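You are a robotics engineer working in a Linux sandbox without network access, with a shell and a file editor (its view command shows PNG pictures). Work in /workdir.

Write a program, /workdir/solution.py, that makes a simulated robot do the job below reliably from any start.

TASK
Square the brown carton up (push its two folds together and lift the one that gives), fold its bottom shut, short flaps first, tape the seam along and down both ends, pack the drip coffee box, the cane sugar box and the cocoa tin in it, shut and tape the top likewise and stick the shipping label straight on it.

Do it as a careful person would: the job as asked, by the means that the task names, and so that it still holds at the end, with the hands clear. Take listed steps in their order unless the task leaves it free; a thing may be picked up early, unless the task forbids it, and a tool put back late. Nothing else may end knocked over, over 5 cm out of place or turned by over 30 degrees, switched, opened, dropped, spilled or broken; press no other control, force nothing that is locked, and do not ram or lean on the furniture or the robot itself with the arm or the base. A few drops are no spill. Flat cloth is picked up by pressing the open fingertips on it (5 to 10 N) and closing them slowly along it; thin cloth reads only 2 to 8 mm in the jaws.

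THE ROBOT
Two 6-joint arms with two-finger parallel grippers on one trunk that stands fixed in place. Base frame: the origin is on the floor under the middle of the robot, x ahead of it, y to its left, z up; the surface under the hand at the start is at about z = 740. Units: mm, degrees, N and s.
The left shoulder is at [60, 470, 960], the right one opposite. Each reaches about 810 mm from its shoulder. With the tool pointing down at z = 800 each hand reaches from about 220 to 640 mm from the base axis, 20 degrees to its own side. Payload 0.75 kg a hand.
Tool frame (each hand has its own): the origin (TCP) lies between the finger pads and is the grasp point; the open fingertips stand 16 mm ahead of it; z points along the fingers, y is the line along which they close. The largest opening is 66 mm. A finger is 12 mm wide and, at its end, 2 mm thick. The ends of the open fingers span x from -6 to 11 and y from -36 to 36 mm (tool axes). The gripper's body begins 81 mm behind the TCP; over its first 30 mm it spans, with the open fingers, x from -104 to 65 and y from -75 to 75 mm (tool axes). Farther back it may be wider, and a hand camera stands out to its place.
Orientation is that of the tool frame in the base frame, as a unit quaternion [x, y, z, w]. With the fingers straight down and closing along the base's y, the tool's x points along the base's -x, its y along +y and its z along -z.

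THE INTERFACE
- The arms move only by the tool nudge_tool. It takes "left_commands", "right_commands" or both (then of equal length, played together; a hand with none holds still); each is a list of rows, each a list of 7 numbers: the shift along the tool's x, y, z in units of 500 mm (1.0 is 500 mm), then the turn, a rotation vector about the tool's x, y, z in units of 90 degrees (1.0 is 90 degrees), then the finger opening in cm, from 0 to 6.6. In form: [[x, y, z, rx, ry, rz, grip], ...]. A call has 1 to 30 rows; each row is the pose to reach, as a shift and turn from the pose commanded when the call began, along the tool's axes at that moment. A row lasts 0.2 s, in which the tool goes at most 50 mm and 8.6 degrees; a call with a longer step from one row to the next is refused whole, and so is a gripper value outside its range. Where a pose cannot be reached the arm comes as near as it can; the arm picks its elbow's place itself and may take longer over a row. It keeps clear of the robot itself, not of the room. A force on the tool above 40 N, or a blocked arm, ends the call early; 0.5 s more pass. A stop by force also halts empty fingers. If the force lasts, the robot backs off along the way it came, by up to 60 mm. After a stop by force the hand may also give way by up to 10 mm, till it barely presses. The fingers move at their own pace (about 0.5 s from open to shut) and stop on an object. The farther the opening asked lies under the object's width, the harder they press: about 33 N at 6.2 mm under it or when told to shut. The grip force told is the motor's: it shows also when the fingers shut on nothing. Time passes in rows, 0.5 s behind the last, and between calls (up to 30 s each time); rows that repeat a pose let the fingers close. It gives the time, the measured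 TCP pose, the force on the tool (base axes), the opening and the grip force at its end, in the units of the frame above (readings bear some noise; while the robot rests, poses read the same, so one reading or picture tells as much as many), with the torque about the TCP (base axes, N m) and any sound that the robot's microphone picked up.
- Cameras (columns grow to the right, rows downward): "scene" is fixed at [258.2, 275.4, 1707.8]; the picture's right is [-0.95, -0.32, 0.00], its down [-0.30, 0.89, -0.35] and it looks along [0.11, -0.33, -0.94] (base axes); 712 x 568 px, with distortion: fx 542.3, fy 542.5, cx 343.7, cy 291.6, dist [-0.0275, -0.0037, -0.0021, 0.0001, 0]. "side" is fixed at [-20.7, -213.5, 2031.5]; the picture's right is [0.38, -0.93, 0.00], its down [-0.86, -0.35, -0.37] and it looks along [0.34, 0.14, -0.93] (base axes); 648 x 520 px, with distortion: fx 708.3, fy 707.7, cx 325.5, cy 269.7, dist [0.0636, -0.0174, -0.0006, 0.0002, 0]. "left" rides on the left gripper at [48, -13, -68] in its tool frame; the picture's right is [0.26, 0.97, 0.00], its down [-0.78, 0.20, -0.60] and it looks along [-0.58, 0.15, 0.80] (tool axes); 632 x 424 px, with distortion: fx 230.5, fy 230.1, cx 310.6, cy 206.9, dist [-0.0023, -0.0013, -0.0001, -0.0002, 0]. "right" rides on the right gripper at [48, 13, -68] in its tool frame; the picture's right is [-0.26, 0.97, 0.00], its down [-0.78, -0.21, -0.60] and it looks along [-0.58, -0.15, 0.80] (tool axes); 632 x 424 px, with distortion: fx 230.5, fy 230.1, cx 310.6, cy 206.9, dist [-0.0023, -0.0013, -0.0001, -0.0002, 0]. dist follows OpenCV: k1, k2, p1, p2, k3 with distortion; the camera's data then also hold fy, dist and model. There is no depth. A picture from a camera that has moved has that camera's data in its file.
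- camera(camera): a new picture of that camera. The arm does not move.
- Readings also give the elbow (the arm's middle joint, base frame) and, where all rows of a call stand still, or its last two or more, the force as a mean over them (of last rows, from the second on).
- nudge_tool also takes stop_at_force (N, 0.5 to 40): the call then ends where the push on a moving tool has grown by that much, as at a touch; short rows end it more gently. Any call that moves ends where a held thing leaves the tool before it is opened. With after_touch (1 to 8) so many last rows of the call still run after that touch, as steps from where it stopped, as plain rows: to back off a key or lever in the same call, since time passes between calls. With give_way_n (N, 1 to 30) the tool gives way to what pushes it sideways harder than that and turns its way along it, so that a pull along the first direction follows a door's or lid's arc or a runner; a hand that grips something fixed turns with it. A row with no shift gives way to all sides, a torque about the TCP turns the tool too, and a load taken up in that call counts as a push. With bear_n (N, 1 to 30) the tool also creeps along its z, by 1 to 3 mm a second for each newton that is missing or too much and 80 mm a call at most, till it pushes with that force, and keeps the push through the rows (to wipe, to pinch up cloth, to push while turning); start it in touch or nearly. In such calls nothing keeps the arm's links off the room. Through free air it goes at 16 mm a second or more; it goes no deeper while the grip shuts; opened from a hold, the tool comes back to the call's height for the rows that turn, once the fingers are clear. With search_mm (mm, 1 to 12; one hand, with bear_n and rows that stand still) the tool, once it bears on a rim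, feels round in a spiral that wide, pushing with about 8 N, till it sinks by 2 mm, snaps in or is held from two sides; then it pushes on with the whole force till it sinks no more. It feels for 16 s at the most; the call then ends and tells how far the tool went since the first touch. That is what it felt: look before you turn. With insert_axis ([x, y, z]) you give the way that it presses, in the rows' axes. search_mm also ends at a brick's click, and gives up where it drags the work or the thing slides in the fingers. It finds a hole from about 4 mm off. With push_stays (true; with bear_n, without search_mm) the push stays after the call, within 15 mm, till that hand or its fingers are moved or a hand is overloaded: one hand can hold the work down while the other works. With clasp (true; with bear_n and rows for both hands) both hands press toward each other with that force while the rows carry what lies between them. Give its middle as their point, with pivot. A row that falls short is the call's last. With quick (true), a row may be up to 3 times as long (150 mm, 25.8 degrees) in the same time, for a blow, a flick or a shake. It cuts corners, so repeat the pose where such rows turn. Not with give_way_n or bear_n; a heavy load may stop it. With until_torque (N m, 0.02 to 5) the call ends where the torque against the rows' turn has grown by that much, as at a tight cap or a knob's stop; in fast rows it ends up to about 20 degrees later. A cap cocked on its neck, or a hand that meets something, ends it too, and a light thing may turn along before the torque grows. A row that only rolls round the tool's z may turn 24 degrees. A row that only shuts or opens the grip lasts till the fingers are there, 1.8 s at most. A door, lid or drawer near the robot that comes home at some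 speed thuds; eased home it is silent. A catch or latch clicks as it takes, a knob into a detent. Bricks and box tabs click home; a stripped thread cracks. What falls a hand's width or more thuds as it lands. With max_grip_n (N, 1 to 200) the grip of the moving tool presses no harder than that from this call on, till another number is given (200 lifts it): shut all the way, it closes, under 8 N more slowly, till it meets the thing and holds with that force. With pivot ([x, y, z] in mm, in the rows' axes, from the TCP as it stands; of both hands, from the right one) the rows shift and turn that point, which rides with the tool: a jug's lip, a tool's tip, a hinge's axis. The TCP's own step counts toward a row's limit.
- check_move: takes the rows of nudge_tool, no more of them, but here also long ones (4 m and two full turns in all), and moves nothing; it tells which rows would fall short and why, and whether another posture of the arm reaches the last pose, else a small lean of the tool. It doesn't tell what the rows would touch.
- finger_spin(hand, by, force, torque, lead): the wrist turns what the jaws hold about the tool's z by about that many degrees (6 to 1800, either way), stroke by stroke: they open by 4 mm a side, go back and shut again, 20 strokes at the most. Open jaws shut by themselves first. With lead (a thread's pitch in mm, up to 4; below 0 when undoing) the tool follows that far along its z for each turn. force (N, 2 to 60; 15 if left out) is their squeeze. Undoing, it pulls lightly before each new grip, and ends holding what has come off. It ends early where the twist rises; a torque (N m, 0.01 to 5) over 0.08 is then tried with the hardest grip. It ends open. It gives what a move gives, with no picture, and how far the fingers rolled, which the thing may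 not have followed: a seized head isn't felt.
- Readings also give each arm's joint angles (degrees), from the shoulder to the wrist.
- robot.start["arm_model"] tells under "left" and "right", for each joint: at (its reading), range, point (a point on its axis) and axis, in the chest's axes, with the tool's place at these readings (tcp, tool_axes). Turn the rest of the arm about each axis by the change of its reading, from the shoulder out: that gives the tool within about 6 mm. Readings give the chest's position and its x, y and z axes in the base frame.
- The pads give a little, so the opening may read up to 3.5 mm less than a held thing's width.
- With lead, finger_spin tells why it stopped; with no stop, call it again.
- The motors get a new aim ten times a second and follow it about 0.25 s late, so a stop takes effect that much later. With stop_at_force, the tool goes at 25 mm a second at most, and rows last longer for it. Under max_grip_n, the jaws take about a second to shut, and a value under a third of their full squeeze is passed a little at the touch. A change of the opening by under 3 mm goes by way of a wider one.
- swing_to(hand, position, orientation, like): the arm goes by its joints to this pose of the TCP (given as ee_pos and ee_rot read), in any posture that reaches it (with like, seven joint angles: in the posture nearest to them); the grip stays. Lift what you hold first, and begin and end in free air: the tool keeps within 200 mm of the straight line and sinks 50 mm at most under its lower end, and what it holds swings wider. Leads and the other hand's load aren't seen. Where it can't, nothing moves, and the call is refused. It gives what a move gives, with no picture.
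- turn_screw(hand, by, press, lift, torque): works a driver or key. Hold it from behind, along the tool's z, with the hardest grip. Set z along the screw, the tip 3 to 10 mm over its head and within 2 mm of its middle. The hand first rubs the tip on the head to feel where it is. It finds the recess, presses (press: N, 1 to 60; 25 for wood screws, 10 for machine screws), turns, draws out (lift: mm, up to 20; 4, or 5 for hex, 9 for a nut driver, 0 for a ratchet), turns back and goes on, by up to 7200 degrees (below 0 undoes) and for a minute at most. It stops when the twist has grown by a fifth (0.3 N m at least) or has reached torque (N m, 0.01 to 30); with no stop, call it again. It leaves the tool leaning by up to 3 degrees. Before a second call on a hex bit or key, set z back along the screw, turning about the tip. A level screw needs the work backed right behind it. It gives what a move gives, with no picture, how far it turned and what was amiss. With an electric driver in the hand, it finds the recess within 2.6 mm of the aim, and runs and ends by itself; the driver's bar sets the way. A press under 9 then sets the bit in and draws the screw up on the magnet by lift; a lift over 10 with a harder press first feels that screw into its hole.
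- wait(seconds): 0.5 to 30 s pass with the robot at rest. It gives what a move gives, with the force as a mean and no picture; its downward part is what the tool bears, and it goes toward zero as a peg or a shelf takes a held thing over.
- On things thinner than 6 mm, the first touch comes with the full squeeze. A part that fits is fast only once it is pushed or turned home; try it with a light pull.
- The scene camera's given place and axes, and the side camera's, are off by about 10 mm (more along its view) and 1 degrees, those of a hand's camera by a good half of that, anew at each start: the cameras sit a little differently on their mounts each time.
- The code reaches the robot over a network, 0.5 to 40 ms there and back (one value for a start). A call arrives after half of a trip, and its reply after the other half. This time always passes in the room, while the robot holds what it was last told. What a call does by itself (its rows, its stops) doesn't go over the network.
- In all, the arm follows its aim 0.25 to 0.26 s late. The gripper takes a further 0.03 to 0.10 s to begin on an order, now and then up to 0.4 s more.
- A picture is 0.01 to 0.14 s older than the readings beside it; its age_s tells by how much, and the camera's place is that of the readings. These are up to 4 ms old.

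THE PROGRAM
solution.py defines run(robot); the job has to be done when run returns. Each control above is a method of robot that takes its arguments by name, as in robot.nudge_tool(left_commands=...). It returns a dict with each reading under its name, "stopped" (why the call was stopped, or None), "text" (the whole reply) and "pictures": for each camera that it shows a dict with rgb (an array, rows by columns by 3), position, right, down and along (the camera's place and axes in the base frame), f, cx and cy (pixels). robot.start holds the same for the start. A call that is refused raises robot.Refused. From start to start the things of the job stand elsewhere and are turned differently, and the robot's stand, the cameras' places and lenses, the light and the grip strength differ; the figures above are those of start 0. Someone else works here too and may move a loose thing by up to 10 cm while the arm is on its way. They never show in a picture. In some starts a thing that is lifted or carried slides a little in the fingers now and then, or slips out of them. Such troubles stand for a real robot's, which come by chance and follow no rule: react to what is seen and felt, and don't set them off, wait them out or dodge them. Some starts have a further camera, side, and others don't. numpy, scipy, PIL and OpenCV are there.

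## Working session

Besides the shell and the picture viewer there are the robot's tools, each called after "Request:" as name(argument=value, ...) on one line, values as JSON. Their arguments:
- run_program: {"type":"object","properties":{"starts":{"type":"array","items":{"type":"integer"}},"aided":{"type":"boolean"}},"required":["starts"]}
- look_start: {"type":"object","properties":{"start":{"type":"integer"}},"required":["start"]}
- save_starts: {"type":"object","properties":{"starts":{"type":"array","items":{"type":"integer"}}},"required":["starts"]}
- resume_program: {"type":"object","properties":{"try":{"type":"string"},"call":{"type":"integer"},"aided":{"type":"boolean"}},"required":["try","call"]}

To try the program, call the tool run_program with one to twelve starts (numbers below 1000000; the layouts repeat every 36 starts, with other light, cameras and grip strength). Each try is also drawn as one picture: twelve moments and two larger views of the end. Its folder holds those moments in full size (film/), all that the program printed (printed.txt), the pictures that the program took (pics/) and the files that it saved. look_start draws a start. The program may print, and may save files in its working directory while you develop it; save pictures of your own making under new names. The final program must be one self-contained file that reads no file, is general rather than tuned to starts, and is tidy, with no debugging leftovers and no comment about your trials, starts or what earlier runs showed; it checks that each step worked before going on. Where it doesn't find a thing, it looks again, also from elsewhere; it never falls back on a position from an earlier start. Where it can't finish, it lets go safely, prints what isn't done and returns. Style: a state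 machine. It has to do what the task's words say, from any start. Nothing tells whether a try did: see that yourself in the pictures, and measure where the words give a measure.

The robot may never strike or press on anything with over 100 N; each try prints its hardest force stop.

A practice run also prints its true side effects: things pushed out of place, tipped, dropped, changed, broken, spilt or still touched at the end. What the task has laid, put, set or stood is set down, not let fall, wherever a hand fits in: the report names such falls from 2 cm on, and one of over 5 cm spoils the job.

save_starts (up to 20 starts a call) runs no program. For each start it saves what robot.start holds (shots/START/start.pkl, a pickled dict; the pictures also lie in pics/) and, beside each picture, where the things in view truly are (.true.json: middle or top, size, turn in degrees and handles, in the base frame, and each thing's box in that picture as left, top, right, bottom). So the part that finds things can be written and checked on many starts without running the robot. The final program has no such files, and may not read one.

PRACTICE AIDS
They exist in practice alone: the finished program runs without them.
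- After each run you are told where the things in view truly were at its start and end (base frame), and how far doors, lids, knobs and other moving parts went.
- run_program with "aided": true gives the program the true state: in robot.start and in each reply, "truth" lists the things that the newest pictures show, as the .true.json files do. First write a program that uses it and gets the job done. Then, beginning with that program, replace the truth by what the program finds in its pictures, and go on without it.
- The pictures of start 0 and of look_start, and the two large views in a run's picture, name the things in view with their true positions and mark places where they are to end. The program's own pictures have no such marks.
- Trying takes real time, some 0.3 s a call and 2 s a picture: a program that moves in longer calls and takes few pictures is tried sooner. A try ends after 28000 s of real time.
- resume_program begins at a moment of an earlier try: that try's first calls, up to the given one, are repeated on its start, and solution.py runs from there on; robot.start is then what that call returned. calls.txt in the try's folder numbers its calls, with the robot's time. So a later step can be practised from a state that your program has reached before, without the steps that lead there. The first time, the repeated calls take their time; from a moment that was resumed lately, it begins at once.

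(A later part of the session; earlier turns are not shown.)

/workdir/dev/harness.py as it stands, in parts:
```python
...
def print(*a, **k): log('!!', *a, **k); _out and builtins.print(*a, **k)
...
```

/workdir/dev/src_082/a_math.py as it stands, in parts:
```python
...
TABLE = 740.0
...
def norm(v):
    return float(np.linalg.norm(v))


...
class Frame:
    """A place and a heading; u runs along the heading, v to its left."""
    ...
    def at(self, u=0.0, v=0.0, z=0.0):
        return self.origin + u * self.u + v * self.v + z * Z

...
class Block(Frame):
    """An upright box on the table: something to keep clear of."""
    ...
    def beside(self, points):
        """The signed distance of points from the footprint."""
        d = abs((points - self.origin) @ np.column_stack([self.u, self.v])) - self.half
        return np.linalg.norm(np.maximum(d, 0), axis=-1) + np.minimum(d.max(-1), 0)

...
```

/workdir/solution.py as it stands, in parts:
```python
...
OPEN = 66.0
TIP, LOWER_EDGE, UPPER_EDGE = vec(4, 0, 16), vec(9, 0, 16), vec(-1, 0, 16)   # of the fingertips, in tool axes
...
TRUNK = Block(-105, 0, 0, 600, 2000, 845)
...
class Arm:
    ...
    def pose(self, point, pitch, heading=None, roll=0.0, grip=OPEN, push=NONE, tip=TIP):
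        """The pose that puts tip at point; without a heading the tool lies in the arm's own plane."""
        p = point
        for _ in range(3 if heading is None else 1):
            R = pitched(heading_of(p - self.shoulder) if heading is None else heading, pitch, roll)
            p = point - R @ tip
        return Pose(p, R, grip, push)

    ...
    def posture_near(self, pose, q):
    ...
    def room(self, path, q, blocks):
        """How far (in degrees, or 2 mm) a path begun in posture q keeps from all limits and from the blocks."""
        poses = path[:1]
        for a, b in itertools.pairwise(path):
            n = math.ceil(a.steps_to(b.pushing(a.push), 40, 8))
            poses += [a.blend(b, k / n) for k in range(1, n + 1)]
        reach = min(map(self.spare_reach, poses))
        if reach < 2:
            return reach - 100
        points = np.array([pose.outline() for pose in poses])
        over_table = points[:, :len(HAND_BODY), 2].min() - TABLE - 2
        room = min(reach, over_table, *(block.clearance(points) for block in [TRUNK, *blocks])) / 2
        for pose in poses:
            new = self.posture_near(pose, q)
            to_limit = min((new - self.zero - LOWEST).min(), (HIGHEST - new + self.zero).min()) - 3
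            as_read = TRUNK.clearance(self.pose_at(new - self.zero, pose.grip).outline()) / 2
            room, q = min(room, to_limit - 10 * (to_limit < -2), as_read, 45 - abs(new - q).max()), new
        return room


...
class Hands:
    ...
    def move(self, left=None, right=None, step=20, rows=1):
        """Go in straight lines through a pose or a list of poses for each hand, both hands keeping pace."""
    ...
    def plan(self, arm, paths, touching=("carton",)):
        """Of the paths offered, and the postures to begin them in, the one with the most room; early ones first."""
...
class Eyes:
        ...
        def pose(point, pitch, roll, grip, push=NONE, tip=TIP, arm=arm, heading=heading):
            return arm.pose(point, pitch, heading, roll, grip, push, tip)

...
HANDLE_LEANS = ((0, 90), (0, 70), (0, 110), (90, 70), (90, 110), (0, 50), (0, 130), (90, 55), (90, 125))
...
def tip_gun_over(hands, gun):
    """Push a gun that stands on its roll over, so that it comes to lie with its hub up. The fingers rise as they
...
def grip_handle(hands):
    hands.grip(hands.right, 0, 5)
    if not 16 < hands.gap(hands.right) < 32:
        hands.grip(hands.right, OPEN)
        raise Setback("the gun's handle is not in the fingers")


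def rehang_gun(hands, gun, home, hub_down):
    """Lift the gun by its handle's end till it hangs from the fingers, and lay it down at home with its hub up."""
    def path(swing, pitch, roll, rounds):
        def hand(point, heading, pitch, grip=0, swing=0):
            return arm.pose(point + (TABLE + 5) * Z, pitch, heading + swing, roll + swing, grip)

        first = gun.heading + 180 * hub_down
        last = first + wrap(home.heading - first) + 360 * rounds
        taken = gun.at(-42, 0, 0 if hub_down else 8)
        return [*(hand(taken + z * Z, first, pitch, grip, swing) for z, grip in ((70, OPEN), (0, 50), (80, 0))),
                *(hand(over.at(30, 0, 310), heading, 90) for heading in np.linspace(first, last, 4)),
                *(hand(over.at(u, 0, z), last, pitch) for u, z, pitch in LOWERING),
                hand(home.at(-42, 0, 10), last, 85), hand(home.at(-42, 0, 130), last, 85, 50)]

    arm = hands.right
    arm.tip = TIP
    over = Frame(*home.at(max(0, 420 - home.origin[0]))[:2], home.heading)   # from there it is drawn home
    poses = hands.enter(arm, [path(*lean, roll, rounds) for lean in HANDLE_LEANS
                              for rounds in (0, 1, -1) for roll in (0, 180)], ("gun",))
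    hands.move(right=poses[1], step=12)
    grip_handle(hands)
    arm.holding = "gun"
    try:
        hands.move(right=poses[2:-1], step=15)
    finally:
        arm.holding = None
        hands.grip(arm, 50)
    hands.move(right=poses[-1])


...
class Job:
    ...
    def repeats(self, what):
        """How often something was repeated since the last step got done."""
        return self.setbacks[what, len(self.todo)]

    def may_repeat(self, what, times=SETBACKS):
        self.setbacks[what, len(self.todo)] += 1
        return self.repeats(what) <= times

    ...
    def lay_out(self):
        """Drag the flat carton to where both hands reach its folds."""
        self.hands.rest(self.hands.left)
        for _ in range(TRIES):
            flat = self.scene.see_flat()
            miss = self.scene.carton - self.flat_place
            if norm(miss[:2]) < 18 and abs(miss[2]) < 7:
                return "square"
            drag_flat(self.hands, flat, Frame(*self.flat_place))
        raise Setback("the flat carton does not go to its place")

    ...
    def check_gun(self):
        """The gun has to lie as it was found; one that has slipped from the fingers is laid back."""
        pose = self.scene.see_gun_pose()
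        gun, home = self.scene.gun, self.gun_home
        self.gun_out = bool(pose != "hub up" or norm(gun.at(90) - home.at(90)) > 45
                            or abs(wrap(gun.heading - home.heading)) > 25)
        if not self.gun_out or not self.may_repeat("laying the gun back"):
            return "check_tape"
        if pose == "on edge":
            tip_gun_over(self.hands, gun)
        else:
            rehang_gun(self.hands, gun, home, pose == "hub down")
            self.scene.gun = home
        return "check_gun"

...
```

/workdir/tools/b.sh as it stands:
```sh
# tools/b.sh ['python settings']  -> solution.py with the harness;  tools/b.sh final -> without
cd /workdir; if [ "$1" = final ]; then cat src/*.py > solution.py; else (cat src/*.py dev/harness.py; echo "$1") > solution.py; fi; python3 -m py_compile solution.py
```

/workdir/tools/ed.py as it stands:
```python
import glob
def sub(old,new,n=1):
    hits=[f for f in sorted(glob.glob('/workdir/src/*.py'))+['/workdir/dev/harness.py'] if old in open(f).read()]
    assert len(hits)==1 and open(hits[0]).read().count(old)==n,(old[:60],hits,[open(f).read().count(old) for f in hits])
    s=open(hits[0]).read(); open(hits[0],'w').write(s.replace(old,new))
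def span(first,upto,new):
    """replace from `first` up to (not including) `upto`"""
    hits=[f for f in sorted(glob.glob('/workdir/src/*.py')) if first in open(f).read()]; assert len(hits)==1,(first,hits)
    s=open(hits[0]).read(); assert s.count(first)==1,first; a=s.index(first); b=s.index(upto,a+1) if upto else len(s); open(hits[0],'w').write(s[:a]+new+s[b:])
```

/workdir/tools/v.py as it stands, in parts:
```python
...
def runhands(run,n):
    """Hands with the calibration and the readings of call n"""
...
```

```bash
cd /workdir; cat > /tmp/e.py <<'E'
exec(open('/workdir/tools/ed.py').read())
sub('''def rehang_gun(hands, gun, home, hub_down):''','''def pull_gun_out(hands, gun):
    """Drag a gun that lies close to the trunk further onto the table, by the front of its handle."""
    def path(swing, pitch, roll):
        return [arm.pose(gun.at(36, 0, TABLE + z) + x * X, pitch, gun.heading + swing, roll + swing, grip)
                for x, z, grip in ((10, 80, OPEN), (0, 8, 50), (130, 13, 0), (140, 130, 50))]

    arm = hands.right
    arm.tip = TIP
    _, taken, pulled, above = hands.enter(arm, [path(*lean, roll) for lean in HANDLE_LEANS for roll in (0, 180)],
                                          ("gun",))
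    hands.move(right=taken, step=12)
    grip_handle(hands)
    try:
        hands.move(right=pulled, step=10)
    finally:
        hands.grip(arm, 50)
    hands.move(right=above)


def rehang_gun(hands, gun, home, hub_down):''')
sub('''            tip_gun_over(self.hands, gun)
''','''            tip_gun_over(self.hands, gun)
        elif TRUNK.beside(gun.at(-42)[None])[0] < 28 and self.may_repeat("pulling the gun out", 2):
            pull_gun_out(self.hands, gun)
            gun.origin = gun.origin + 100 * X
''')
sub('''            if norm(miss[:2]) < 18 and abs(miss[2]) < 7:
''','''            ahead = flat.at(200)[0] - max(Frame(*self.flat_place).at(200)[0], 436)   # farther out the arm is too soft
            if norm(miss[:2]) < 18 and abs(miss[2]) < 7 and (ahead < 10 or self.repeats("lay_out")):
''')
E
python3 /tmp/e.py; tools/b.sh final; awk 'length>120' solution.py; grep -n "def beside" -A8 src/a_math.py; cat > /tmp/h.py <<'E'
exec(open('/workdir/tools/v.py').read())
h=runhands('078_start226',438)
h.blocks={'carton':Block(374,-19,-51,217,157,TABLE+150)}
class Got(Exception): pass
def enter(arm,paths,touching): raise Got(paths)
h.enter=enter
keys=[(l,ro) for l in HANDLE_LEANS for ro in (0,180)]
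for g in ((208,-260,-72),(200,-260,-68),(215,-300,-90),(230,-400,-40),(230,-450,0),(230,-500,40),(215,-550,80)):
    gun=Frame(*g)
    try: pull_gun_out(h,gun)
    except Got as e: paths=e.args[0]
    p=h.plan(h.right,paths,()); o=[g,TRUNK.beside(gun.at(-42)[None])[0].round(),round(p.room),[k for k,x in zip(keys,paths) if x is p.path]]
    for dh in (0,-30,30):
        try: rehang_gun(h,Frame(g[0]+130,g[1],g[2]+dh),Frame(374,-486,-7),True)
        except Got as e: o.append(round(h.plan(h.right,e.args[0],()).room))
    print(*o)
E
python3 /tmp/h.py
```

```text
107:    def beside(self, points):
108-        """The signed distance of points from the footprint."""
109-        d = abs((points - self.origin) @ np.column_stack([self.u, self.v])) - self.half
110-        return np.linalg.norm(np.maximum(d, 0), axis=-1) + np.minimum(d.max(-1), 0)
111-
112-    def clearance(self, points):
113-        return np.maximum(self.beside(points), points[..., 2] - self.top).min()
114-
115-    def samples(self):
(208, -260, -72) 0.0 1 [((90, 125), 0)] 14 10 14
(200, -260, -68) -11.0 -2 [((90, 125), 0)] 14 14 14
(215, -300, -90) 20.0 -1 [((90, 125), 0)] 13 14 14
(230, -400, -40) 3.0 13 [((0, 110), 0)] 14 14 -12
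(230, -450, 0) -7.0 14 [((0, 110), 0)] -15 14 14
(230, -500, 40) 3.0 13 [((0, 110), 0)] 14 6 14
Traceback (most recent call last):
  File "/tmp/h.py", line 12, in <module>
    p=h.plan(h.right,paths,()); o=[g,TRUNK.beside(gun.at(-42)[None])[0].round(),round(p.room),[k for k,x in zip(keys,paths) if x is p.path]]
  File "<string>", line 396, in plan
  File "<string>", line 185, in room
  File "<string>", line 138, in posture_near
Setback: a place is out of the right arm's reach
```

```bash
cd /workdir; cat > /tmp/e.py <<'E'
exec(open('/workdir/tools/ed.py').read())
sub('''        elif TRUNK.beside(gun.at(-42)[None])[0] < 28 and self.may_repeat("pulling the gun out", 2):
''','''        elif self.repeats("check_gun") and TRUNK.beside(gun.at(-42)) < 40:
''')
sub('''            new = self.posture_near(pose, q)
            to_limit''','''            try:
                new = self.posture_near(pose, q)
            except Setback:
                return -100
            to_limit''')
sub('''self.may_repeat("laying the gun back")''','''self.may_repeat("laying the gun back", 7)''')
E
python3 /tmp/e.py; tools/b.sh final; awk 'length>120' solution.py; python3 /tmp/h.py | tail -2; python3 - <<'E'
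import solution as s
print(s.TRUNK.beside(s.Frame(208,-260,-72).at(-42)))
E
diff dev/final_082.py solution.py; cp solution.py dev/final_083.py
```

```text
(230, -500, 40) 3.0 13 [((0, 110), 0)] 14 6 14
(215, -550, 80) 13.0 -3 [((90, 70), 180)] 14 14 14
0.021286236252194612
307c307,310
<             new = self.posture_near(pose, q)
---
>             try:
>                 new = self.posture_near(pose, q)
>             except Setback:
>                 return -100
1357a1361,1379
> def pull_gun_out(hands, gun):
>     """Drag a gun that lies close to the trunk further onto the table, by the front of its handle."""
>     def path(swing, pitch, roll):
>         return [arm.pose(gun.at(36, 0, TABLE + z) + x * X, pitch, gun.heading + swing, roll + swing, grip)
>                 for x, z, grip in ((10, 80, OPEN), (0, 8, 50), (130, 13, 0), (140, 130, 50))]
> 
>     arm = hands.right
>     arm.tip = TIP
>     _, taken, pulled, above = hands.enter(arm, [path(*lean, roll) for lean in HANDLE_LEANS for roll in (0, 180)],
>                                           ("gun",))
>     hands.move(right=taken, step=12)
>     grip_handle(hands)
>     try:
>         hands.move(right=pulled, step=10)
>     finally:
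>         hands.grip(arm, 50)
>     hands.move(right=above)
> 
> 
2201c2223,2224
<             if norm(miss[:2]) < 18 and abs(miss[2]) < 7:
---
>             ahead = flat.at(200)[0] - max(Frame(*self.flat_place).at(200)[0], 436)   # farther out the arm is too soft
>             if norm(miss[:2]) < 18 and abs(miss[2]) < 7 and (ahead < 10 or self.repeats("lay_out")):
2368c2391
<         if not self.gun_out or not self.may_repeat("laying the gun back"):
---
>         if not self.gun_out or not self.may_repeat("laying the gun back", 7):
2371a2395,2397
>         elif self.repeats("check_gun") and TRUNK.beside(gun.at(-42)) < 40:
>             pull_gun_out(self.hands, gun)
>             gun.origin = gun.origin + 100 * X
```

Request:
run_program(starts=[30129,29116,36004,37013,38023,39034,40044,41054,42065,43075,44085,45097])

```text
start 30129: the program ran to its end; ended at 1022 s after 676 calls; force stops 0; side effects: none; picture: runs/083_start30129/film.png
truly, at the start (base frame, mm): brown carton middle [350.0, -161.0, 742.0], turned -95.0 degrees; drip coffee box middle [315.0, 28.0, 761.0], turned -17.0 degrees; brown carton inside top [306.0, -158.0, 818.0], turned -95.0 degrees; cane sugar box middle [357.0, 259.0, 755.0], turned -45.0 degrees; cocoa tin middle [499.0, 38.0, 760.0], turned 142.0 degrees; shipping label middle [555.0, 176.0, 815.0], turned -63.0 degrees; brown carton left wall middle [353.0, -131.0, 748.0], turned to 2.0 degrees (shut 90.0, open 0.0); brown carton left bottom flap middle [268.0, -124.0, 748.0], turned to 0.0 degrees (shut 90.0, open 0.0); brown carton front bottom flap middle [262.0, -154.0, 742.0], turned to 0.0 degrees (shut 90.0, open 0.0); brown carton left top flap middle [438.0, -138.0, 748.0], turned to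 0.0 degrees (shut 90.0, open 0.0); brown carton front top flap middle [439.0, -169.0, 742.0], turned to 0.0 degrees (shut 90.0, open 0.0); brown carton back wall middle [338.0, -311.0, 751.0], turned to 178.0 degrees (shut 90.0, open 0.0); brown carton back bottom flap middle [250.0, -303.0, 751.0], turned to 0.0 degrees (shut 90.0, open 0.0); brown carton right wall middle [336.0, -341.0, 744.0], turned to 2.0 degrees (shut 90.0, open 0.0); brown carton back top flap middle [427.0, -318.0, 751.0], turned to 0.0 degrees (shut 90.0, open 0.0); brown carton right bottom flap middle [251.0, -334.0, 744.0], turned to -0.0 degrees (shut 90.0, open 0.0)
truly, at the end (base frame, mm): brown carton middle [431.0, 33.0, 793.0], turned -50.0 degrees; drip coffee box middle [341.0, 17.0, 768.0], turned -48.0 degrees; brown carton inside top [373.0, -16.0, 748.0], turned -50.0 degrees; cane sugar box middle [340.0, 18.0, 804.0], turned -48.0 degrees; cocoa tin middle [403.0, -54.0, 767.0], turned 140.0 degrees; shipping label middle [399.0, 11.0, 845.0], turned -136.0 degrees
truly, parts that move: brown carton left wall turns from 90 (shut) to 0 (open) degrees: 2 at the start, 2 to 135 on the way, 89.8 at the end; brown carton left bottom flap turns from 90 (shut) to 0 (open) degrees: 0 at the start, 0 to 124.6 on the way, 89.7 at the end; brown carton front bottom flap turns from 90 (shut) to 0 (open) degrees: 0 at the start, 0 to 90.3 on the way, 90 at the end; brown carton left top flap turns from 90 (shut) to 0 (open) degrees: 0 at the start, -52.5 to 104.3 on the way, 90 at the end; brown carton front top flap turns from 90 (shut) to 0 (open) degrees: 0 at the start, -51.8 to 90.3 on the way, 90.3 at the end; brown carton back wall turns from 90 (shut) to 0 (open) degrees: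 178 at the start, 45 to 178 on the way, 90.2 at the end; brown carton back bottom flap turns from 90 (shut) to 0 (open) degrees: 0 at the start, -1.4 to 90.3 on the way, 89.9 at the end; brown carton right wall turns from 90 (shut) to 0 (open) degrees: 2 at the start, 2 to 135 on the way, 89.8 at the end

start 29116: the program ran to its end; ended at 1030 s after 694 calls; force stops 0; side effects: none; picture: runs/083_start29116/film.png
truly, at the start (base frame, mm): brown carton middle [378.0, -256.0, 742.0], turned -16.0 degrees; drip coffee box middle [403.0, 221.0, 761.0], turned -173.0 degrees; brown carton inside top [365.0, -299.0, 818.0], turned -16.0 degrees; cane sugar box middle [573.0, 12.0, 755.0], turned -164.0 degrees; cocoa tin middle [415.0, -46.0, 760.0], turned 32.0 degrees; shipping label middle [552.0, 148.0, 815.0], turned -86.0 degrees; brown carton back wall middle [522.0, -297.0, 751.0], turned to 178.0 degrees (shut 90.0, open 0.0); brown carton back bottom flap middle [498.0, -382.0, 751.0], turned to 0.0 degrees (shut 90.0, open 0.0); brown carton front bottom flap middle [353.0, -342.0, 742.0], turned to 0.0 degrees (shut 90.0, open 0.0); brown carton left bottom flap middle [325.0, -330.0, 748.0], turned to 0.0 degrees (shut 90.0, open 0.0); brown carton left wall middle [349.0, -248.0, 748.0], turned to 2.0 degrees (shut 90.0, open 0.0); brown carton right bottom flap middle [528.0, -387.0, 744.0], turned to -0.0 degrees (shut 90.0, open 0.0); brown carton back top flap middle [546.0, -211.0, 751.0], turned to 0.0 degrees (shut 90.0, open 0.0); brown carton front top flap middle [402.0, -171.0, 742.0], turned to 0.0 degrees (shut 90.0, open 0.0); brown carton left top flap middle [372.0, -166.0, 748.0], turned to 0.0 degrees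 (shut 90.0, open 0.0); red tape gun middle [540.0, -617.0, 769.0], turned 14.0 degrees
truly, at the end (base frame, mm): brown carton middle [438.0, 38.0, 792.0], turned -50.0 degrees; drip coffee box middle [350.0, 21.0, 768.0], turned 130.0 degrees; cane sugar box middle [350.0, 22.0, 804.0], turned 130.0 degrees; cocoa tin middle [413.0, -56.0, 767.0], turned 65.0 degrees; shipping label middle [408.0, 18.0, 845.0], turned -139.0 degrees; filter bell middle [433.0, 670.0, 822.0], turned -90.0 degrees
truly, parts that move: brown carton back wall turns from 90 (shut) to 0 (open) degrees: 178 at the start, 45 to 178 on the way, 90.2 at the end; brown carton back bottom flap turns from 90 (shut) to 0 (open) degrees: 0 at the start, -1.4 to 90.3 on the way, 90 at the end; brown carton front bottom flap turns from 90 (shut) to 0 (open) degrees: 0 at the start, 0 to 90.3 on the way, 90 at the end; brown carton left bottom flap turns from 90 (shut) to 0 (open) degrees: 0 at the start, 0 to 121.8 on the way, 89.7 at the end; brown carton left wall turns from 90 (shut) to 0 (open) degrees: 2 at the start, 2 to 135 on the way, 89.8 at the end; brown carton right bottom flap turns from 90 (shut) to 0 (open) degrees: -0 at the start, -0 to 125.7 on the way, 89.8 at the end; brown carton back top flap turns from 90 (shut) to 0 (open) degrees: 0 at the start, -43 to 90.3 on the way, 89.7 at the end; brown carton front top flap turns from 90 (shut) to 0 (open) degrees: 0 at the start, -49.3 to 90.3 on the way, 90.3 at the end
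clear_table: stopped in row 9 (left hand): the held thing left the tool; the commanded pose is now the measured one

start 36004: the program ran to its end; ended at 991 s after 675 calls; force stops 0; side effects: none; picture: runs/083_start36004/film.png
truly, at the start (base frame, mm): drip coffee box middle [334.0, 14.0, 761.0], turned -90.0 degrees; brown carton inside top [472.0, -211.0, 818.0], turned -93.0 degrees; cane sugar box middle [325.0, 164.0, 755.0], turned -2.0 degrees; cocoa tin middle [437.0, -28.0, 760.0], turned 2.0 degrees; shipping label middle [471.0, 161.0, 815.0], turned -116.0 degrees; brown carton left bottom flap middle [433.0, -179.0, 748.0], turned to 0.0 degrees (shut 90.0, open 0.0); brown carton front bottom flap middle [427.0, -209.0, 742.0], turned to 0.0 degrees (shut 90.0, open 0.0); brown carton back bottom flap middle [421.0, -359.0, 751.0], turned to 0.0 degrees (shut 90.0, open 0.0); brown carton left wall middle [517.0, -183.0, 748.0], turned to 2.0 degrees (shut 90.0, open 0.0); brown carton right bottom flap middle [423.0, -389.0, 744.0], turned to -0.0 degrees (shut 90.0, open 0.0); label feeder middle [501.0, 147.0, 777.0], turned -116.0 degrees; brown carton back wall middle [509.0, -363.0, 751.0], turned to 178.0 degrees (shut 90.0, open 0.0); brown carton right wall middle [508.0, -393.0, 744.0], turned to 2.0 degrees (shut 90.0, open 0.0); brown carton left top flap middle [602.0, -187.0, 748.0], turned to 0.0 degrees (shut 90.0, open 0.0); brown carton front top flap middle [605.0, -217.0, 742.0], turned to 0.0 degrees (shut 90.0, open 0.0); brown carton back top flap middle [598.0, -367.0, 751.0], turned to 0.0 degrees (shut 90.0, open 0.0)
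truly, at the end (base frame, mm): brown carton middle [438.0, 22.0, 792.0], turned -52.0 degrees; drip coffee box middle [351.0, 11.0, 768.0], turned -52.0 degrees; cane sugar box middle [347.0, 13.0, 804.0], turned -51.0 degrees; cocoa tin middle [409.0, -65.0, 767.0], turned 26.0 degrees; shipping label middle [406.0, 0.0, 845.0], turned -142.0 degrees
truly, parts that move: brown carton left bottom flap turns from 90 (shut) to 0 (open) degrees: 0 at the start, 0 to 123.2 on the way, 89.7 at the end; brown carton front bottom flap turns from 90 (shut) to 0 (open) degrees: 0 at the start, 0 to 90.3 on the way, 90 at the end; brown carton back bottom flap turns from 90 (shut) to 0 (open) degrees: 0 at the start, 0 to 90.3 on the way, 89.9 at the end; brown carton left wall turns from 90 (shut) to 0 (open) degrees: 2 at the start, 2 to 135 on the way, 89.8 at the end; brown carton right bottom flap turns from 90 (shut) to 0 (open) degrees: -0 at the start, -0 to 107.4 on the way, 89.7 at the end; brown carton back wall turns from 90 (shut) to 0 (open) degrees: 178 at the start, 45 to 178 on the way, 90.2 at the end; brown carton right wall turns from 90 (shut) to 0 (open) degrees: 2 at the start, 2 to 135 on the way, 89.8 at the end; brown carton left top flap turns from 90 (shut) to 0 (open) degrees: 0 at the start, -51.8 to 104.3 on the way, 90 at the end

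start 37013: the program ran to its end; ended at 1005 s after 675 calls; force stops 0; side effects: none; picture: runs/083_start37013/film.png
truly, at the start (base frame, mm): brown carton middle [369.0, -114.0, 742.0], turned -99.0 degrees; drip coffee box middle [415.0, 275.0, 761.0], turned 12.0 degrees; brown carton inside top [325.0, -106.0, 818.0], turned -99.0 degrees; cane sugar box middle [421.0, 144.0, 755.0], turned 179.0 degrees; cocoa tin middle [583.0, -57.0, 760.0], turned -129.0 degrees; shipping label middle [559.0, 182.0, 815.0], turned -78.0 degrees; brown carton left bottom flap middle [290.0, -70.0, 748.0], turned to 0.0 degrees (shut 90.0, open 0.0); brown carton left wall middle [374.0, -84.0, 748.0], turned to 2.0 degrees (shut 90.0, open 0.0); brown carton front bottom flap middle [281.0, -99.0, 742.0], turned to 0.0 degrees (shut 90.0, open 0.0); brown carton back wall middle [345.0, -262.0, 751.0], turned to 178.0 degrees (shut 90.0, open 0.0); brown carton back bottom flap middle [257.0, -247.0, 751.0], turned to 0.0 degrees (shut 90.0, open 0.0); brown carton left top flap middle [457.0, -98.0, 748.0], turned to 0.0 degrees (shut 90.0, open 0.0); brown carton front top flap middle [456.0, -128.0, 742.0], turned to 0.0 degrees (shut 90.0, open 0.0); label feeder middle [592.0, 188.0, 777.0], turned -78.0 degrees; brown carton back top flap middle [432.0, -276.0, 751.0], turned to 0.0 degrees (shut 90.0, open 0.0)
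truly, at the end (base frame, mm): brown carton middle [437.0, 30.0, 792.0], turned -51.0 degrees; drip coffee box middle [347.0, 16.0, 768.0], turned 130.0 degrees; brown carton inside top [377.0, -18.0, 748.0], turned -51.0 degrees; cane sugar box middle [349.0, 16.0, 804.0], turned 129.0 degrees; cocoa tin middle [410.0, -60.0, 767.0], turned -115.0 degrees; shipping label middle [408.0, 10.0, 845.0], turned -140.0 degrees
truly, parts that move: brown carton left bottom flap turns from 90 (shut) to 0 (open) degrees: 0 at the start, 0 to 122.1 on the way, 89.7 at the end; brown carton left wall turns from 90 (shut) to 0 (open) degrees: 2 at the start, 2 to 135 on the way, 89.9 at the end; brown carton front bottom flap turns from 90 (shut) to 0 (open) degrees: 0 at the start, 0 to 90.3 on the way, 90 at the end; brown carton back wall turns from 90 (shut) to 0 (open) degrees: 178 at the start, 45 to 178 on the way, 90.1 at the end; brown carton back bottom flap turns from 90 (shut) to 0 (open) degrees: 0 at the start, -1.4 to 90.3 on the way, 90 at the end; brown carton left top flap turns from 90 (shut) to 0 (open) degrees: 0 at the start, -51.2 to 104.3 on the way, 90 at the end; brown carton front top flap turns from 90 (shut) to 0 (open) degrees: 0 at the start, -50.9 to 90.3 on the way, 90.3 at the end; brown carton back top flap turns from 90 (shut) to 0 (open) degrees: 0 at the start, -46.2 to 90.3 on the way, 89.7 at the end
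stand_up: the carton has been moved

start 38023: the program ran to its end; ended at 950 s after 640 calls; force stops 0; side effects: none; picture: runs/083_start38023/film.png
truly, at the start (base frame, mm): brown carton middle [510.0, -111.0, 742.0], turned -101.0 degrees; drip coffee box middle [345.0, 76.0, 761.0], turned -62.0 degrees; brown carton inside top [467.0, -102.0, 818.0], turned -101.0 degrees; cane sugar box middle [452.0, 177.0, 755.0], turned 109.0 degrees; cocoa tin middle [465.0, 59.0, 760.0], turned -104.0 degrees; shipping label middle [548.0, 175.0, 815.0], turned -88.0 degrees; brown carton back bottom flap middle [395.0, -241.0, 751.0], turned to 0.0 degrees (shut 90.0, open 0.0); brown carton front bottom flap middle [423.0, -94.0, 742.0], turned to 0.0 degrees (shut 90.0, open 0.0); brown carton left bottom flap middle [433.0, -65.0, 748.0], turned to 0.0 degrees (shut 90.0, open 0.0); brown carton back wall middle [482.0, -258.0, 751.0], turned to 178.0 degrees (shut 90.0, open 0.0); brown carton left wall middle [516.0, -81.0, 748.0], turned to 2.0 degrees (shut 90.0, open 0.0); label feeder middle [581.0, 176.0, 777.0], turned -88.0 degrees; brown carton back top flap middle [569.0, -275.0, 751.0], turned to 0.0 degrees (shut 90.0, open 0.0); brown carton front top flap middle [598.0, -127.0, 742.0], turned to 0.0 degrees (shut 90.0, open 0.0); brown carton left top flap middle [599.0, -97.0, 748.0], turned to 0.0 degrees (shut 90.0, open 0.0)
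truly, at the end (base frame, mm): brown carton middle [434.0, 28.0, 792.0], turned -47.0 degrees; drip coffee box middle [343.0, 6.0, 768.0], turned -46.0 degrees; brown carton inside top [378.0, -24.0, 748.0], turned -47.0 degrees; cane sugar box middle [345.0, 5.0, 804.0], turned 135.0 degrees; cocoa tin middle [410.0, -62.0, 767.0], turned -36.0 degrees; shipping label middle [403.0, 4.0, 845.0], turned -135.0 degrees
truly, parts that move: brown carton back bottom flap turns from 90 (shut) to 0 (open) degrees: 0 at the start, 0 to 90.3 on the way, 90 at the end; brown carton front bottom flap turns from 90 (shut) to 0 (open) degrees: 0 at the start, 0 to 90.3 on the way, 90 at the end; brown carton left bottom flap turns from 90 (shut) to 0 (open) degrees: 0 at the start, 0 to 122.4 on the way, 89.7 at the end; brown carton back wall turns from 90 (shut) to 0 (open) degrees: 178 at the start, 45 to 178 on the way, 90.1 at the end; brown carton left wall turns from 90 (shut) to 0 (open) degrees: 2 at the start, 2 to 135 on the way, 89.9 at the end; brown carton back top flap turns from 90 (shut) to 0 (open) degrees: 0 at the start, -48.2 to 90.3 on the way, 89.6 at the end; brown carton front top flap turns from 90 (shut) to 0 (open) degrees: 0 at the start, -48.3 to 90.3 on the way, 90.3 at the end; brown carton left top flap turns from 90 (shut) to 0 (open) degrees: 0 at the start, -52.7 to 104.4 on the way, 90 at the end

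start 39034: the program ran to its end; ended at 958 s after 644 calls; force stops 0; side effects: none; picture: runs/083_start39034/film.png
truly, at the start (base frame, mm): drip coffee box middle [361.0, 79.0, 761.0], turned -128.0 degrees; brown carton inside top [419.0, -131.0, 818.0], turned -100.0 degrees; cane sugar box middle [393.0, 242.0, 755.0], turned -6.0 degrees; cocoa tin middle [495.0, 87.0, 760.0], turned -26.0 degrees; shipping label middle [531.0, 208.0, 815.0], turned -90.0 degrees; brown carton front bottom flap middle [375.0, -123.0, 742.0], turned to 0.0 degrees (shut 90.0, open 0.0); brown carton left bottom flap middle [384.0, -94.0, 748.0], turned to 0.0 degrees (shut 90.0, open 0.0); brown carton back bottom flap middle [349.0, -271.0, 751.0], turned to 0.0 degrees (shut 90.0, open 0.0); brown carton left wall middle [468.0, -108.0, 748.0], turned to 2.0 degrees (shut 90.0, open 0.0); brown carton back wall middle [437.0, -286.0, 751.0], turned to 178.0 degrees (shut 90.0, open 0.0); brown carton left top flap middle [551.0, -123.0, 748.0], turned to 0.0 degrees (shut 90.0, open 0.0); brown carton front top flap middle [550.0, -153.0, 742.0], turned to 0.0 degrees (shut 90.0, open 0.0); brown carton back top flap middle [524.0, -301.0, 751.0], turned to 0.0 degrees (shut 90.0, open 0.0); label feeder middle [564.0, 208.0, 777.0], turned -90.0 degrees
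truly, at the end (base frame, mm): brown carton middle [435.0, 27.0, 792.0], turned -50.0 degrees; drip coffee box middle [348.0, 13.0, 768.0], turned -51.0 degrees; brown carton inside top [376.0, -22.0, 748.0], turned -50.0 degrees; cane sugar box middle [347.0, 14.0, 804.0], turned -50.0 degrees; cocoa tin middle [409.0, -61.0, 767.0], turned -17.0 degrees; shipping label middle [410.0, 8.0, 845.0], turned -139.0 degrees
truly, parts that move: brown carton front bottom flap turns from 90 (shut) to 0 (open) degrees: 0 at the start, -0.4 to 90.3 on the way, 90 at the end; brown carton left bottom flap turns from 90 (shut) to 0 (open) degrees: 0 at the start, 0 to 119.9 on the way, 89.7 at the end; brown carton back bottom flap turns from 90 (shut) to 0 (open) degrees: 0 at the start, -1.4 to 90.3 on the way, 89.9 at the end; brown carton left wall turns from 90 (shut) to 0 (open) degrees: 2 at the start, 2 to 135 on the way, 89.9 at the end; brown carton back wall turns from 90 (shut) to 0 (open) degrees: 178 at the start, 45 to 178 on the way, 90.1 at the end; brown carton left top flap turns from 90 (shut) to 0 (open) degrees: 0 at the start, -52.3 to 104.3 on the way, 90 at the end; brown carton front top flap turns from 90 (shut) to 0 (open) degrees: 0 at the start, -52.5 to 90.3 on the way, 90.3 at the end; brown carton back top flap turns from 90 (shut) to 0 (open) degrees: 0 at the start, -49.8 to 90.3 on the way, 89.7 at the end
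clear_table: stopped in row 8 (left hand): the held thing left the tool; the commanded pose is now the measured one

start 40044: the program ran to its end; ended at 1003 s after 664 calls; force stops 0; side effects: none; picture: runs/083_start40044/film.png
truly, at the start (base frame, mm): brown carton middle [433.0, -47.0, 742.0], turned -90.0 degrees; drip coffee box middle [317.0, 152.0, 761.0], turned -160.0 degrees; brown carton inside top [388.0, -47.0, 818.0], turned -90.0 degrees; cane sugar box middle [403.0, 263.0, 755.0], turned -139.0 degrees; cocoa tin middle [599.0, 94.0, 760.0], turned 92.0 degrees; shipping label middle [531.0, 258.0, 815.0], turned -90.0 degrees; label feeder middle [564.0, 258.0, 777.0], turned -90.0 degrees; brown carton back bottom flap middle [344.0, -197.0, 751.0], turned to 0.0 degrees (shut 90.0, open 0.0); brown carton front bottom flap middle [344.0, -47.0, 742.0], turned to 0.0 degrees (shut 90.0, open 0.0); brown carton left bottom flap middle [348.0, -17.0, 748.0], turned to 0.0 degrees (shut 90.0, open 0.0); brown carton back wall middle [433.0, -197.0, 751.0], turned to 178.0 degrees (shut 90.0, open 0.0); brown carton left wall middle [433.0, -17.0, 748.0], turned to 2.0 degrees (shut 90.0, open 0.0); brown carton back top flap middle [522.0, -197.0, 751.0], turned to 0.0 degrees (shut 90.0, open 0.0); brown carton front top flap middle [522.0, -47.0, 742.0], turned to 0.0 degrees (shut 90.0, open 0.0); brown carton left top flap middle [518.0, -17.0, 748.0], turned to 0.0 degrees (shut 90.0, open 0.0); scrap tray middle [423.0, 605.0, 754.0], turned -90.0 degrees
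truly, at the end (base frame, mm): brown carton middle [432.0, 40.0, 792.0], turned -51.0 degrees; drip coffee box middle [350.0, 20.0, 768.0], turned 130.0 degrees; brown carton inside top [373.0, -9.0, 748.0], turned -51.0 degrees; cane sugar box middle [344.0, 25.0, 804.0], turned 130.0 degrees; cocoa tin middle [400.0, -45.0, 767.0], turned 66.0 degrees; shipping label middle [402.0, 18.0, 845.0], turned -140.0 degrees
truly, parts that move: brown carton back bottom flap turns from 90 (shut) to 0 (open) degrees: 0 at the start, -1.4 to 90.3 on the way, 90 at the end; brown carton front bottom flap turns from 90 (shut) to 0 (open) degrees: 0 at the start, 0 to 90.3 on the way, 90 at the end; brown carton left bottom flap turns from 90 (shut) to 0 (open) degrees: 0 at the start, 0 to 120.4 on the way, 89.7 at the end; brown carton back wall turns from 90 (shut) to 0 (open) degrees: 178 at the start, 45 to 178 on the way, 90.1 at the end; brown carton left wall turns from 90 (shut) to 0 (open) degrees: 2 at the start, 2 to 135 on the way, 89.9 at the end; brown carton back top flap turns from 90 (shut) to 0 (open) degrees: 0 at the start, -46.6 to 90.3 on the way, 89.7 at the end; brown carton front top flap turns from 90 (shut) to 0 (open) degrees: 0 at the start, -48.5 to 90.3 on the way, 90.2 at the end; brown carton left top flap turns from 90 (shut) to 0 (open) degrees: 0 at the start, -52.3 to 104.3 on the way, 89.9 at the end
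tape: stopped in row 1 (right hand): the held thing left the tool; the commanded pose is now the measured one
check_gun: the gun's handle is not in the fingers

start 41054: the program ran to its end; ended at 976 s after 656 calls; force stops 0; side effects: none; picture: runs/083_start41054/film.png
truly, at the start (base frame, mm): brown carton middle [450.0, -233.0, 742.0], turned -73.0 degrees; drip coffee box middle [377.0, -43.0, 761.0], turned -59.0 degrees; brown carton inside top [407.0, -246.0, 818.0], turned -73.0 degrees; cane sugar box middle [390.0, 131.0, 755.0], turned 124.0 degrees; cocoa tin middle [580.0, -39.0, 760.0], turned 51.0 degrees; shipping label middle [605.0, 122.0, 815.0], turned -55.0 degrees; filter bell middle [483.0, 670.0, 822.0], turned -90.0 degrees; spent cartridge middle [483.0, 670.0, 817.0], turned -90.0 degrees; brown carton left bottom flap middle [360.0, -229.0, 748.0], turned to 0.0 degrees (shut 90.0, open 0.0); brown carton front bottom flap middle [365.0, -259.0, 742.0], turned to 0.0 degrees (shut 90.0, open 0.0); brown carton left wall middle [441.0, -205.0, 748.0], turned to 2.0 degrees (shut 90.0, open 0.0); brown carton back bottom flap middle [409.0, -403.0, 751.0], turned to 0.0 degrees (shut 90.0, open 0.0); brown carton left top flap middle [522.0, -180.0, 748.0], turned to 0.0 degrees (shut 90.0, open 0.0); brown carton back wall middle [494.0, -377.0, 751.0], turned to 178.0 degrees (shut 90.0, open 0.0); brown carton front top flap middle [535.0, -207.0, 742.0], turned to 0.0 degrees (shut 90.0, open 0.0); brown carton right bottom flap middle [421.0, -430.0, 744.0], turned to -0.0 degrees (shut 90.0, open 0.0)
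truly, at the end (base frame, mm): brown carton middle [450.0, 34.0, 792.0], turned -52.0 degrees; drip coffee box middle [359.0, 23.0, 768.0], turned -51.0 degrees; brown carton inside top [389.0, -13.0, 748.0], turned -52.0 degrees; cane sugar box middle [356.0, 23.0, 804.0], turned 130.0 degrees; cocoa tin middle [421.0, -51.0, 767.0], turned 65.0 degrees; shipping label middle [417.0, 17.0, 845.0], turned -141.0 degrees
truly, parts that move: brown carton left bottom flap turns from 90 (shut) to 0 (open) degrees: 0 at the start, 0 to 124.8 on the way, 89.7 at the end; brown carton front bottom flap turns from 90 (shut) to 0 (open) degrees: 0 at the start, 0 to 90.3 on the way, 90 at the end; brown carton left wall turns from 90 (shut) to 0 (open) degrees: 2 at the start, 2 to 135 on the way, 89.8 at the end; brown carton back bottom flap turns from 90 (shut) to 0 (open) degrees: 0 at the start, -1.5 to 90.3 on the way, 89.9 at the end; brown carton left top flap turns from 90 (shut) to 0 (open) degrees: 0 at the start, -51.7 to 104.3 on the way, 89.9 at the end; brown carton back wall turns from 90 (shut) to 0 (open) degrees: 178 at the start, 45 to 178 on the way, 90.2 at the end; brown carton front top flap turns from 90 (shut) to 0 (open) degrees: 0 at the start, -51.2 to 90.3 on the way, 90.3 at the end; brown carton right bottom flap turns from 90 (shut) to 0 (open) degrees: -0 at the start, -0 to 105.7 on the way, 89.7 at the end

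start 42065: the program ran to its end; ended at 991 s after 668 calls; force stops 0; side effects: none; picture: runs/083_start42065/film.png
truly, at the start (base frame, mm): brown carton middle [459.0, -155.0, 742.0], turned -106.0 degrees; drip coffee box middle [327.0, 72.0, 761.0], turned -5.0 degrees; brown carton inside top [416.0, -143.0, 818.0], turned -106.0 degrees; cane sugar box middle [379.0, 243.0, 755.0], turned 175.0 degrees; cocoa tin middle [442.0, 165.0, 760.0], turned -7.0 degrees; shipping label middle [551.0, 139.0, 815.0], turned -111.0 degrees; brown carton left bottom flap middle [386.0, -103.0, 748.0], turned to 0.0 degrees (shut 90.0, open 0.0); brown carton front bottom flap middle [374.0, -131.0, 742.0], turned to 0.0 degrees (shut 90.0, open 0.0); brown carton left wall middle [468.0, -126.0, 748.0], turned to 2.0 degrees (shut 90.0, open 0.0); brown carton back bottom flap middle [332.0, -274.0, 751.0], turned to 0.0 degrees (shut 90.0, open 0.0); brown carton back wall middle [417.0, -299.0, 751.0], turned to 178.0 degrees (shut 90.0, open 0.0); brown carton left top flap middle [549.0, -150.0, 748.0], turned to 0.0 degrees (shut 90.0, open 0.0); brown carton front top flap middle [544.0, -180.0, 742.0], turned to 0.0 degrees (shut 90.0, open 0.0); brown carton back top flap middle [503.0, -324.0, 751.0], turned to 0.0 degrees (shut 90.0, open 0.0); label feeder middle [581.0, 127.0, 777.0], turned -111.0 degrees; leaflet middle [762.0, -200.0, 873.0], turned -77.0 degrees
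truly, at the end (base frame, mm): brown carton middle [440.0, 32.0, 792.0], turned -52.0 degrees; drip coffee box middle [350.0, 21.0, 768.0], turned -51.0 degrees; brown carton inside top [379.0, -15.0, 748.0], turned -52.0 degrees; cane sugar box middle [347.0, 23.0, 804.0], turned 129.0 degrees; cocoa tin middle [411.0, -55.0, 767.0], turned -5.0 degrees; shipping label middle [407.0, 14.0, 845.0], turned -141.0 degrees
truly, parts that move: brown carton left bottom flap turns from 90 (shut) to 0 (open) degrees: 0 at the start, 0 to 122.5 on the way, 89.7 at the end; brown carton front bottom flap turns from 90 (shut) to 0 (open) degrees: 0 at the start, 0 to 90.3 on the way, 90 at the end; brown carton left wall turns from 90 (shut) to 0 (open) degrees: 2 at the start, 2 to 135 on the way, 89.8 at the end; brown carton back bottom flap turns from 90 (shut) to 0 (open) degrees: 0 at the start, -1.3 to 90.3 on the way, 90 at the end; brown carton back wall turns from 90 (shut) to 0 (open) degrees: 178 at the start, 45 to 178 on the way, 90.2 at the end; brown carton left top flap turns from 90 (shut) to 0 (open) degrees: 0 at the start, -51.8 to 104.3 on the way, 89.9 at the end; brown carton front top flap turns from 90 (shut) to 0 (open) degrees: 0 at the start, -50.8 to 90.3 on the way, 90.2 at the end; brown carton back top flap turns from 90 (shut) to 0 (open) degrees: 0 at the start, -47.7 to 90.3 on the way, 89.7 at the end
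clear_table: the drip coffee box is not in the fingers

start 43075: the program ran to its end; ended at 960 s after 646 calls; force stops 0; side effects: none; picture: runs/083_start43075/film.png
truly, at the start (base frame, mm): brown carton middle [425.0, -71.0, 742.0], turned -88.0 degrees; drip coffee box middle [567.0, 156.0, 761.0], turned -101.0 degrees; brown carton inside top [380.0, -73.0, 818.0], turned -88.0 degrees; cane sugar box middle [353.0, 207.0, 755.0], turned -64.0 degrees; cocoa tin middle [455.0, 178.0, 760.0], turned 60.0 degrees; shipping label middle [523.0, 297.0, 815.0], turned -80.0 degrees; brown carton left bottom flap middle [339.0, -44.0, 748.0], turned to 0.0 degrees (shut 90.0, open 0.0); brown carton front bottom flap middle [336.0, -75.0, 742.0], turned to 0.0 degrees (shut 90.0, open 0.0); brown carton left wall middle [423.0, -41.0, 748.0], turned to 2.0 degrees (shut 90.0, open 0.0); brown carton back bottom flap middle [341.0, -224.0, 751.0], turned to 0.0 degrees (shut 90.0, open 0.0); label feeder middle [556.0, 302.0, 777.0], turned -80.0 degrees; brown carton back wall middle [430.0, -221.0, 751.0], turned to 178.0 degrees (shut 90.0, open 0.0); brown carton right bottom flap middle [346.0, -254.0, 744.0], turned to -0.0 degrees (shut 90.0, open 0.0); brown carton left top flap middle [508.0, -38.0, 748.0], turned to 0.0 degrees (shut 90.0, open 0.0); brown carton front top flap middle [513.0, -68.0, 742.0], turned to 0.0 degrees (shut 90.0, open 0.0); brown carton back top flap middle [519.0, -218.0, 751.0], turned to 0.0 degrees (shut 90.0, open 0.0)
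truly, at the end (base frame, mm): brown carton middle [436.0, 29.0, 792.0], turned -50.0 degrees; drip coffee box middle [344.0, 19.0, 768.0], turned 130.0 degrees; brown carton inside top [377.0, -20.0, 748.0], turned -50.0 degrees; cane sugar box middle [347.0, 16.0, 804.0], turned -50.0 degrees; cocoa tin middle [409.0, -61.0, 767.0], turned -40.0 degrees; shipping label middle [404.0, 7.0, 845.0], turned -140.0 degrees
truly, parts that move: brown carton left bottom flap turns from 90 (shut) to 0 (open) degrees: 0 at the start, 0 to 124.7 on the way, 89.7 at the end; brown carton front bottom flap turns from 90 (shut) to 0 (open) degrees: 0 at the start, 0 to 90.3 on the way, 90 at the end; brown carton left wall turns from 90 (shut) to 0 (open) degrees: 2 at the start, 2 to 135 on the way, 90 at the end; brown carton back bottom flap turns from 90 (shut) to 0 (open) degrees: 0 at the start, -1.5 to 90.3 on the way, 90 at the end; brown carton back wall turns from 90 (shut) to 0 (open) degrees: 178 at the start, 45 to 178 on the way, 90 at the end; brown carton right bottom flap turns from 90 (shut) to 0 (open) degrees: -0 at the start, -0 to 105.8 on the way, 89.7 at the end; brown carton left top flap turns from 90 (shut) to 0 (open) degrees: 0 at the start, -52.9 to 104.3 on the way, 89.9 at the end; brown carton front top flap turns from 90 (shut) to 0 (open) degrees: 0 at the start, -47.5 to 90.3 on the way, 90.3 at the end

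start 44085: the program ran to its end; ended at 952 s after 633 calls; force stops 0; side effects: none; picture: runs/083_start44085/film.png
truly, at the start (base frame, mm): brown carton middle [391.0, -134.0, 742.0], turned -76.0 degrees; drip coffee box middle [390.0, 65.0, 761.0], turned -169.0 degrees; brown carton inside top [348.0, -145.0, 818.0], turned -76.0 degrees; cane sugar box middle [319.0, 227.0, 755.0], turned 66.0 degrees; cocoa tin middle [460.0, 199.0, 760.0], turned 177.0 degrees; shipping label middle [569.0, 246.0, 815.0], turned -103.0 degrees; brown carton left bottom flap middle [301.0, -126.0, 748.0], turned to 0.0 degrees (shut 90.0, open 0.0); brown carton front bottom flap middle [305.0, -156.0, 742.0], turned to 0.0 degrees (shut 90.0, open 0.0); brown carton left wall middle [384.0, -105.0, 748.0], turned to 2.0 degrees (shut 90.0, open 0.0); brown carton left top flap middle [466.0, -84.0, 748.0], turned to 0.0 degrees (shut 90.0, open 0.0); brown carton back bottom flap middle [343.0, -301.0, 751.0], turned to 0.0 degrees (shut 90.0, open 0.0); brown carton front top flap middle [477.0, -112.0, 742.0], turned to 0.0 degrees (shut 90.0, open 0.0); brown carton back wall middle [429.0, -279.0, 751.0], turned to 178.0 degrees (shut 90.0, open 0.0); brown carton right bottom flap middle [354.0, -330.0, 744.0], turned to -0.0 degrees (shut 90.0, open 0.0); brown carton right wall middle [436.0, -309.0, 744.0], turned to 2.0 degrees (shut 90.0, open 0.0); brown carton back top flap middle [515.0, -257.0, 751.0], turned to 0.0 degrees (shut 90.0, open 0.0)
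truly, at the end (base frame, mm): brown carton middle [438.0, 36.0, 792.0], turned -49.0 degrees; drip coffee box middle [349.0, 20.0, 768.0], turned 132.0 degrees; brown carton inside top [380.0, -14.0, 748.0], turned -49.0 degrees; cane sugar box middle [345.0, 21.0, 804.0], turned 132.0 degrees; cocoa tin middle [410.0, -53.0, 767.0], turned 136.0 degrees; shipping label middle [402.0, 12.0, 845.0], turned -140.0 degrees; red tape gun middle [436.0, -456.0, 769.0], turned 17.0 degrees
truly, parts that move: brown carton left bottom flap turns from 90 (shut) to 0 (open) degrees: 0 at the start, 0 to 125.8 on the way, 89.7 at the end; brown carton front bottom flap turns from 90 (shut) to 0 (open) degrees: 0 at the start, 0 to 90.3 on the way, 90 at the end; brown carton left wall turns from 90 (shut) to 0 (open) degrees: 2 at the start, 2 to 135 on the way, 89.9 at the end; brown carton left top flap turns from 90 (shut) to 0 (open) degrees: 0 at the start, -52.6 to 104.3 on the way, 90 at the end; brown carton back bottom flap turns from 90 (shut) to 0 (open) degrees: 0 at the start, -1.5 to 90.3 on the way, 90 at the end; brown carton front top flap turns from 90 (shut) to 0 (open) degrees: 0 at the start, -50.4 to 90.3 on the way, 90.3 at the end; brown carton back wall turns from 90 (shut) to 0 (open) degrees: 178 at the start, 45 to 178 on the way, 90.1 at the end; brown carton right bottom flap turns from 90 (shut) to 0 (open) degrees: -0 at the start, -0 to 105.8 on the way, 89.7 at the end

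start 45097: the program ran to its end; ended at 1089 s after 750 calls; force stops 0; side effects: none; picture: runs/083_start45097/film.png
truly, at the start (base frame, mm): brown carton middle [483.0, -97.0, 742.0], turned -90.0 degrees; drip coffee box middle [352.0, 211.0, 761.0], turned 163.0 degrees; brown carton inside top [438.0, -97.0, 818.0], turned -90.0 degrees; cane sugar box middle [469.0, 259.0, 755.0], turned 62.0 degrees; cocoa tin middle [591.0, 87.0, 760.0], turned -147.0 degrees; shipping label middle [581.0, 208.0, 815.0], turned -90.0 degrees; brown carton back bottom flap middle [394.0, -247.0, 751.0], turned to 0.0 degrees (shut 90.0, open 0.0); brown carton front bottom flap middle [394.0, -97.0, 742.0], turned to 0.0 degrees (shut 90.0, open 0.0); brown carton left bottom flap middle [398.0, -67.0, 748.0], turned to 0.0 degrees (shut 90.0, open 0.0); brown carton back wall middle [483.0, -247.0, 751.0], turned to 178.0 degrees (shut 90.0, open 0.0); brown carton left wall middle [483.0, -67.0, 748.0], turned to 2.0 degrees (shut 90.0, open 0.0); brown carton back top flap middle [572.0, -247.0, 751.0], turned to 0.0 degrees (shut 90.0, open 0.0); brown carton front top flap middle [572.0, -97.0, 742.0], turned to 0.0 degrees (shut 90.0, open 0.0); brown carton left top flap middle [568.0, -67.0, 748.0], turned to 0.0 degrees (shut 90.0, open 0.0); label feeder middle [614.0, 208.0, 777.0], turned -90.0 degrees; red tape gun middle [507.0, -508.0, 769.0], turned 10.0 degrees
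truly, at the end (base frame, mm): brown carton middle [438.0, 30.0, 792.0], turned -51.0 degrees; drip coffee box middle [348.0, 17.0, 768.0], turned 129.0 degrees; brown carton inside top [379.0, -18.0, 748.0], turned -51.0 degrees; cane sugar box middle [346.0, 18.0, 804.0], turned -50.0 degrees; cocoa tin middle [409.0, -58.0, 767.0], turned -174.0 degrees; shipping label middle [408.0, 10.0, 845.0], turned -140.0 degrees
truly, parts that move: brown carton back bottom flap turns from 90 (shut) to 0 (open) degrees: 0 at the start, -1.4 to 90.3 on the way, 90 at the end; brown carton front bottom flap turns from 90 (shut) to 0 (open) degrees: 0 at the start, 0 to 90.3 on the way, 90 at the end; brown carton left bottom flap turns from 90 (shut) to 0 (open) degrees: 0 at the start, 0 to 121.8 on the way, 89.7 at the end; brown carton back wall turns from 90 (shut) to 0 (open) degrees: 178 at the start, 45 to 178 on the way, 90.1 at the end; brown carton left wall turns from 90 (shut) to 0 (open) degrees: 2 at the start, 2 to 135 on the way, 89.9 at the end; brown carton back top flap turns from 90 (shut) to 0 (open) degrees: 0 at the start, -47.1 to 90.3 on the way, 89.7 at the end; brown carton front top flap turns from 90 (shut) to 0 (open) degrees: 0 at the start, -50.1 to 90.3 on the way, 90.3 at the end; brown carton left top flap turns from 90 (shut) to 0 (open) degrees: 0 at the start, -53 to 104.3 on the way, 90 at the end
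tape: the gun has slid in the fingers
turn_over: the carton has been moved
```

```bash
cd /workdir; python3 tools/ends.py 083
```

```text
(no output)
```

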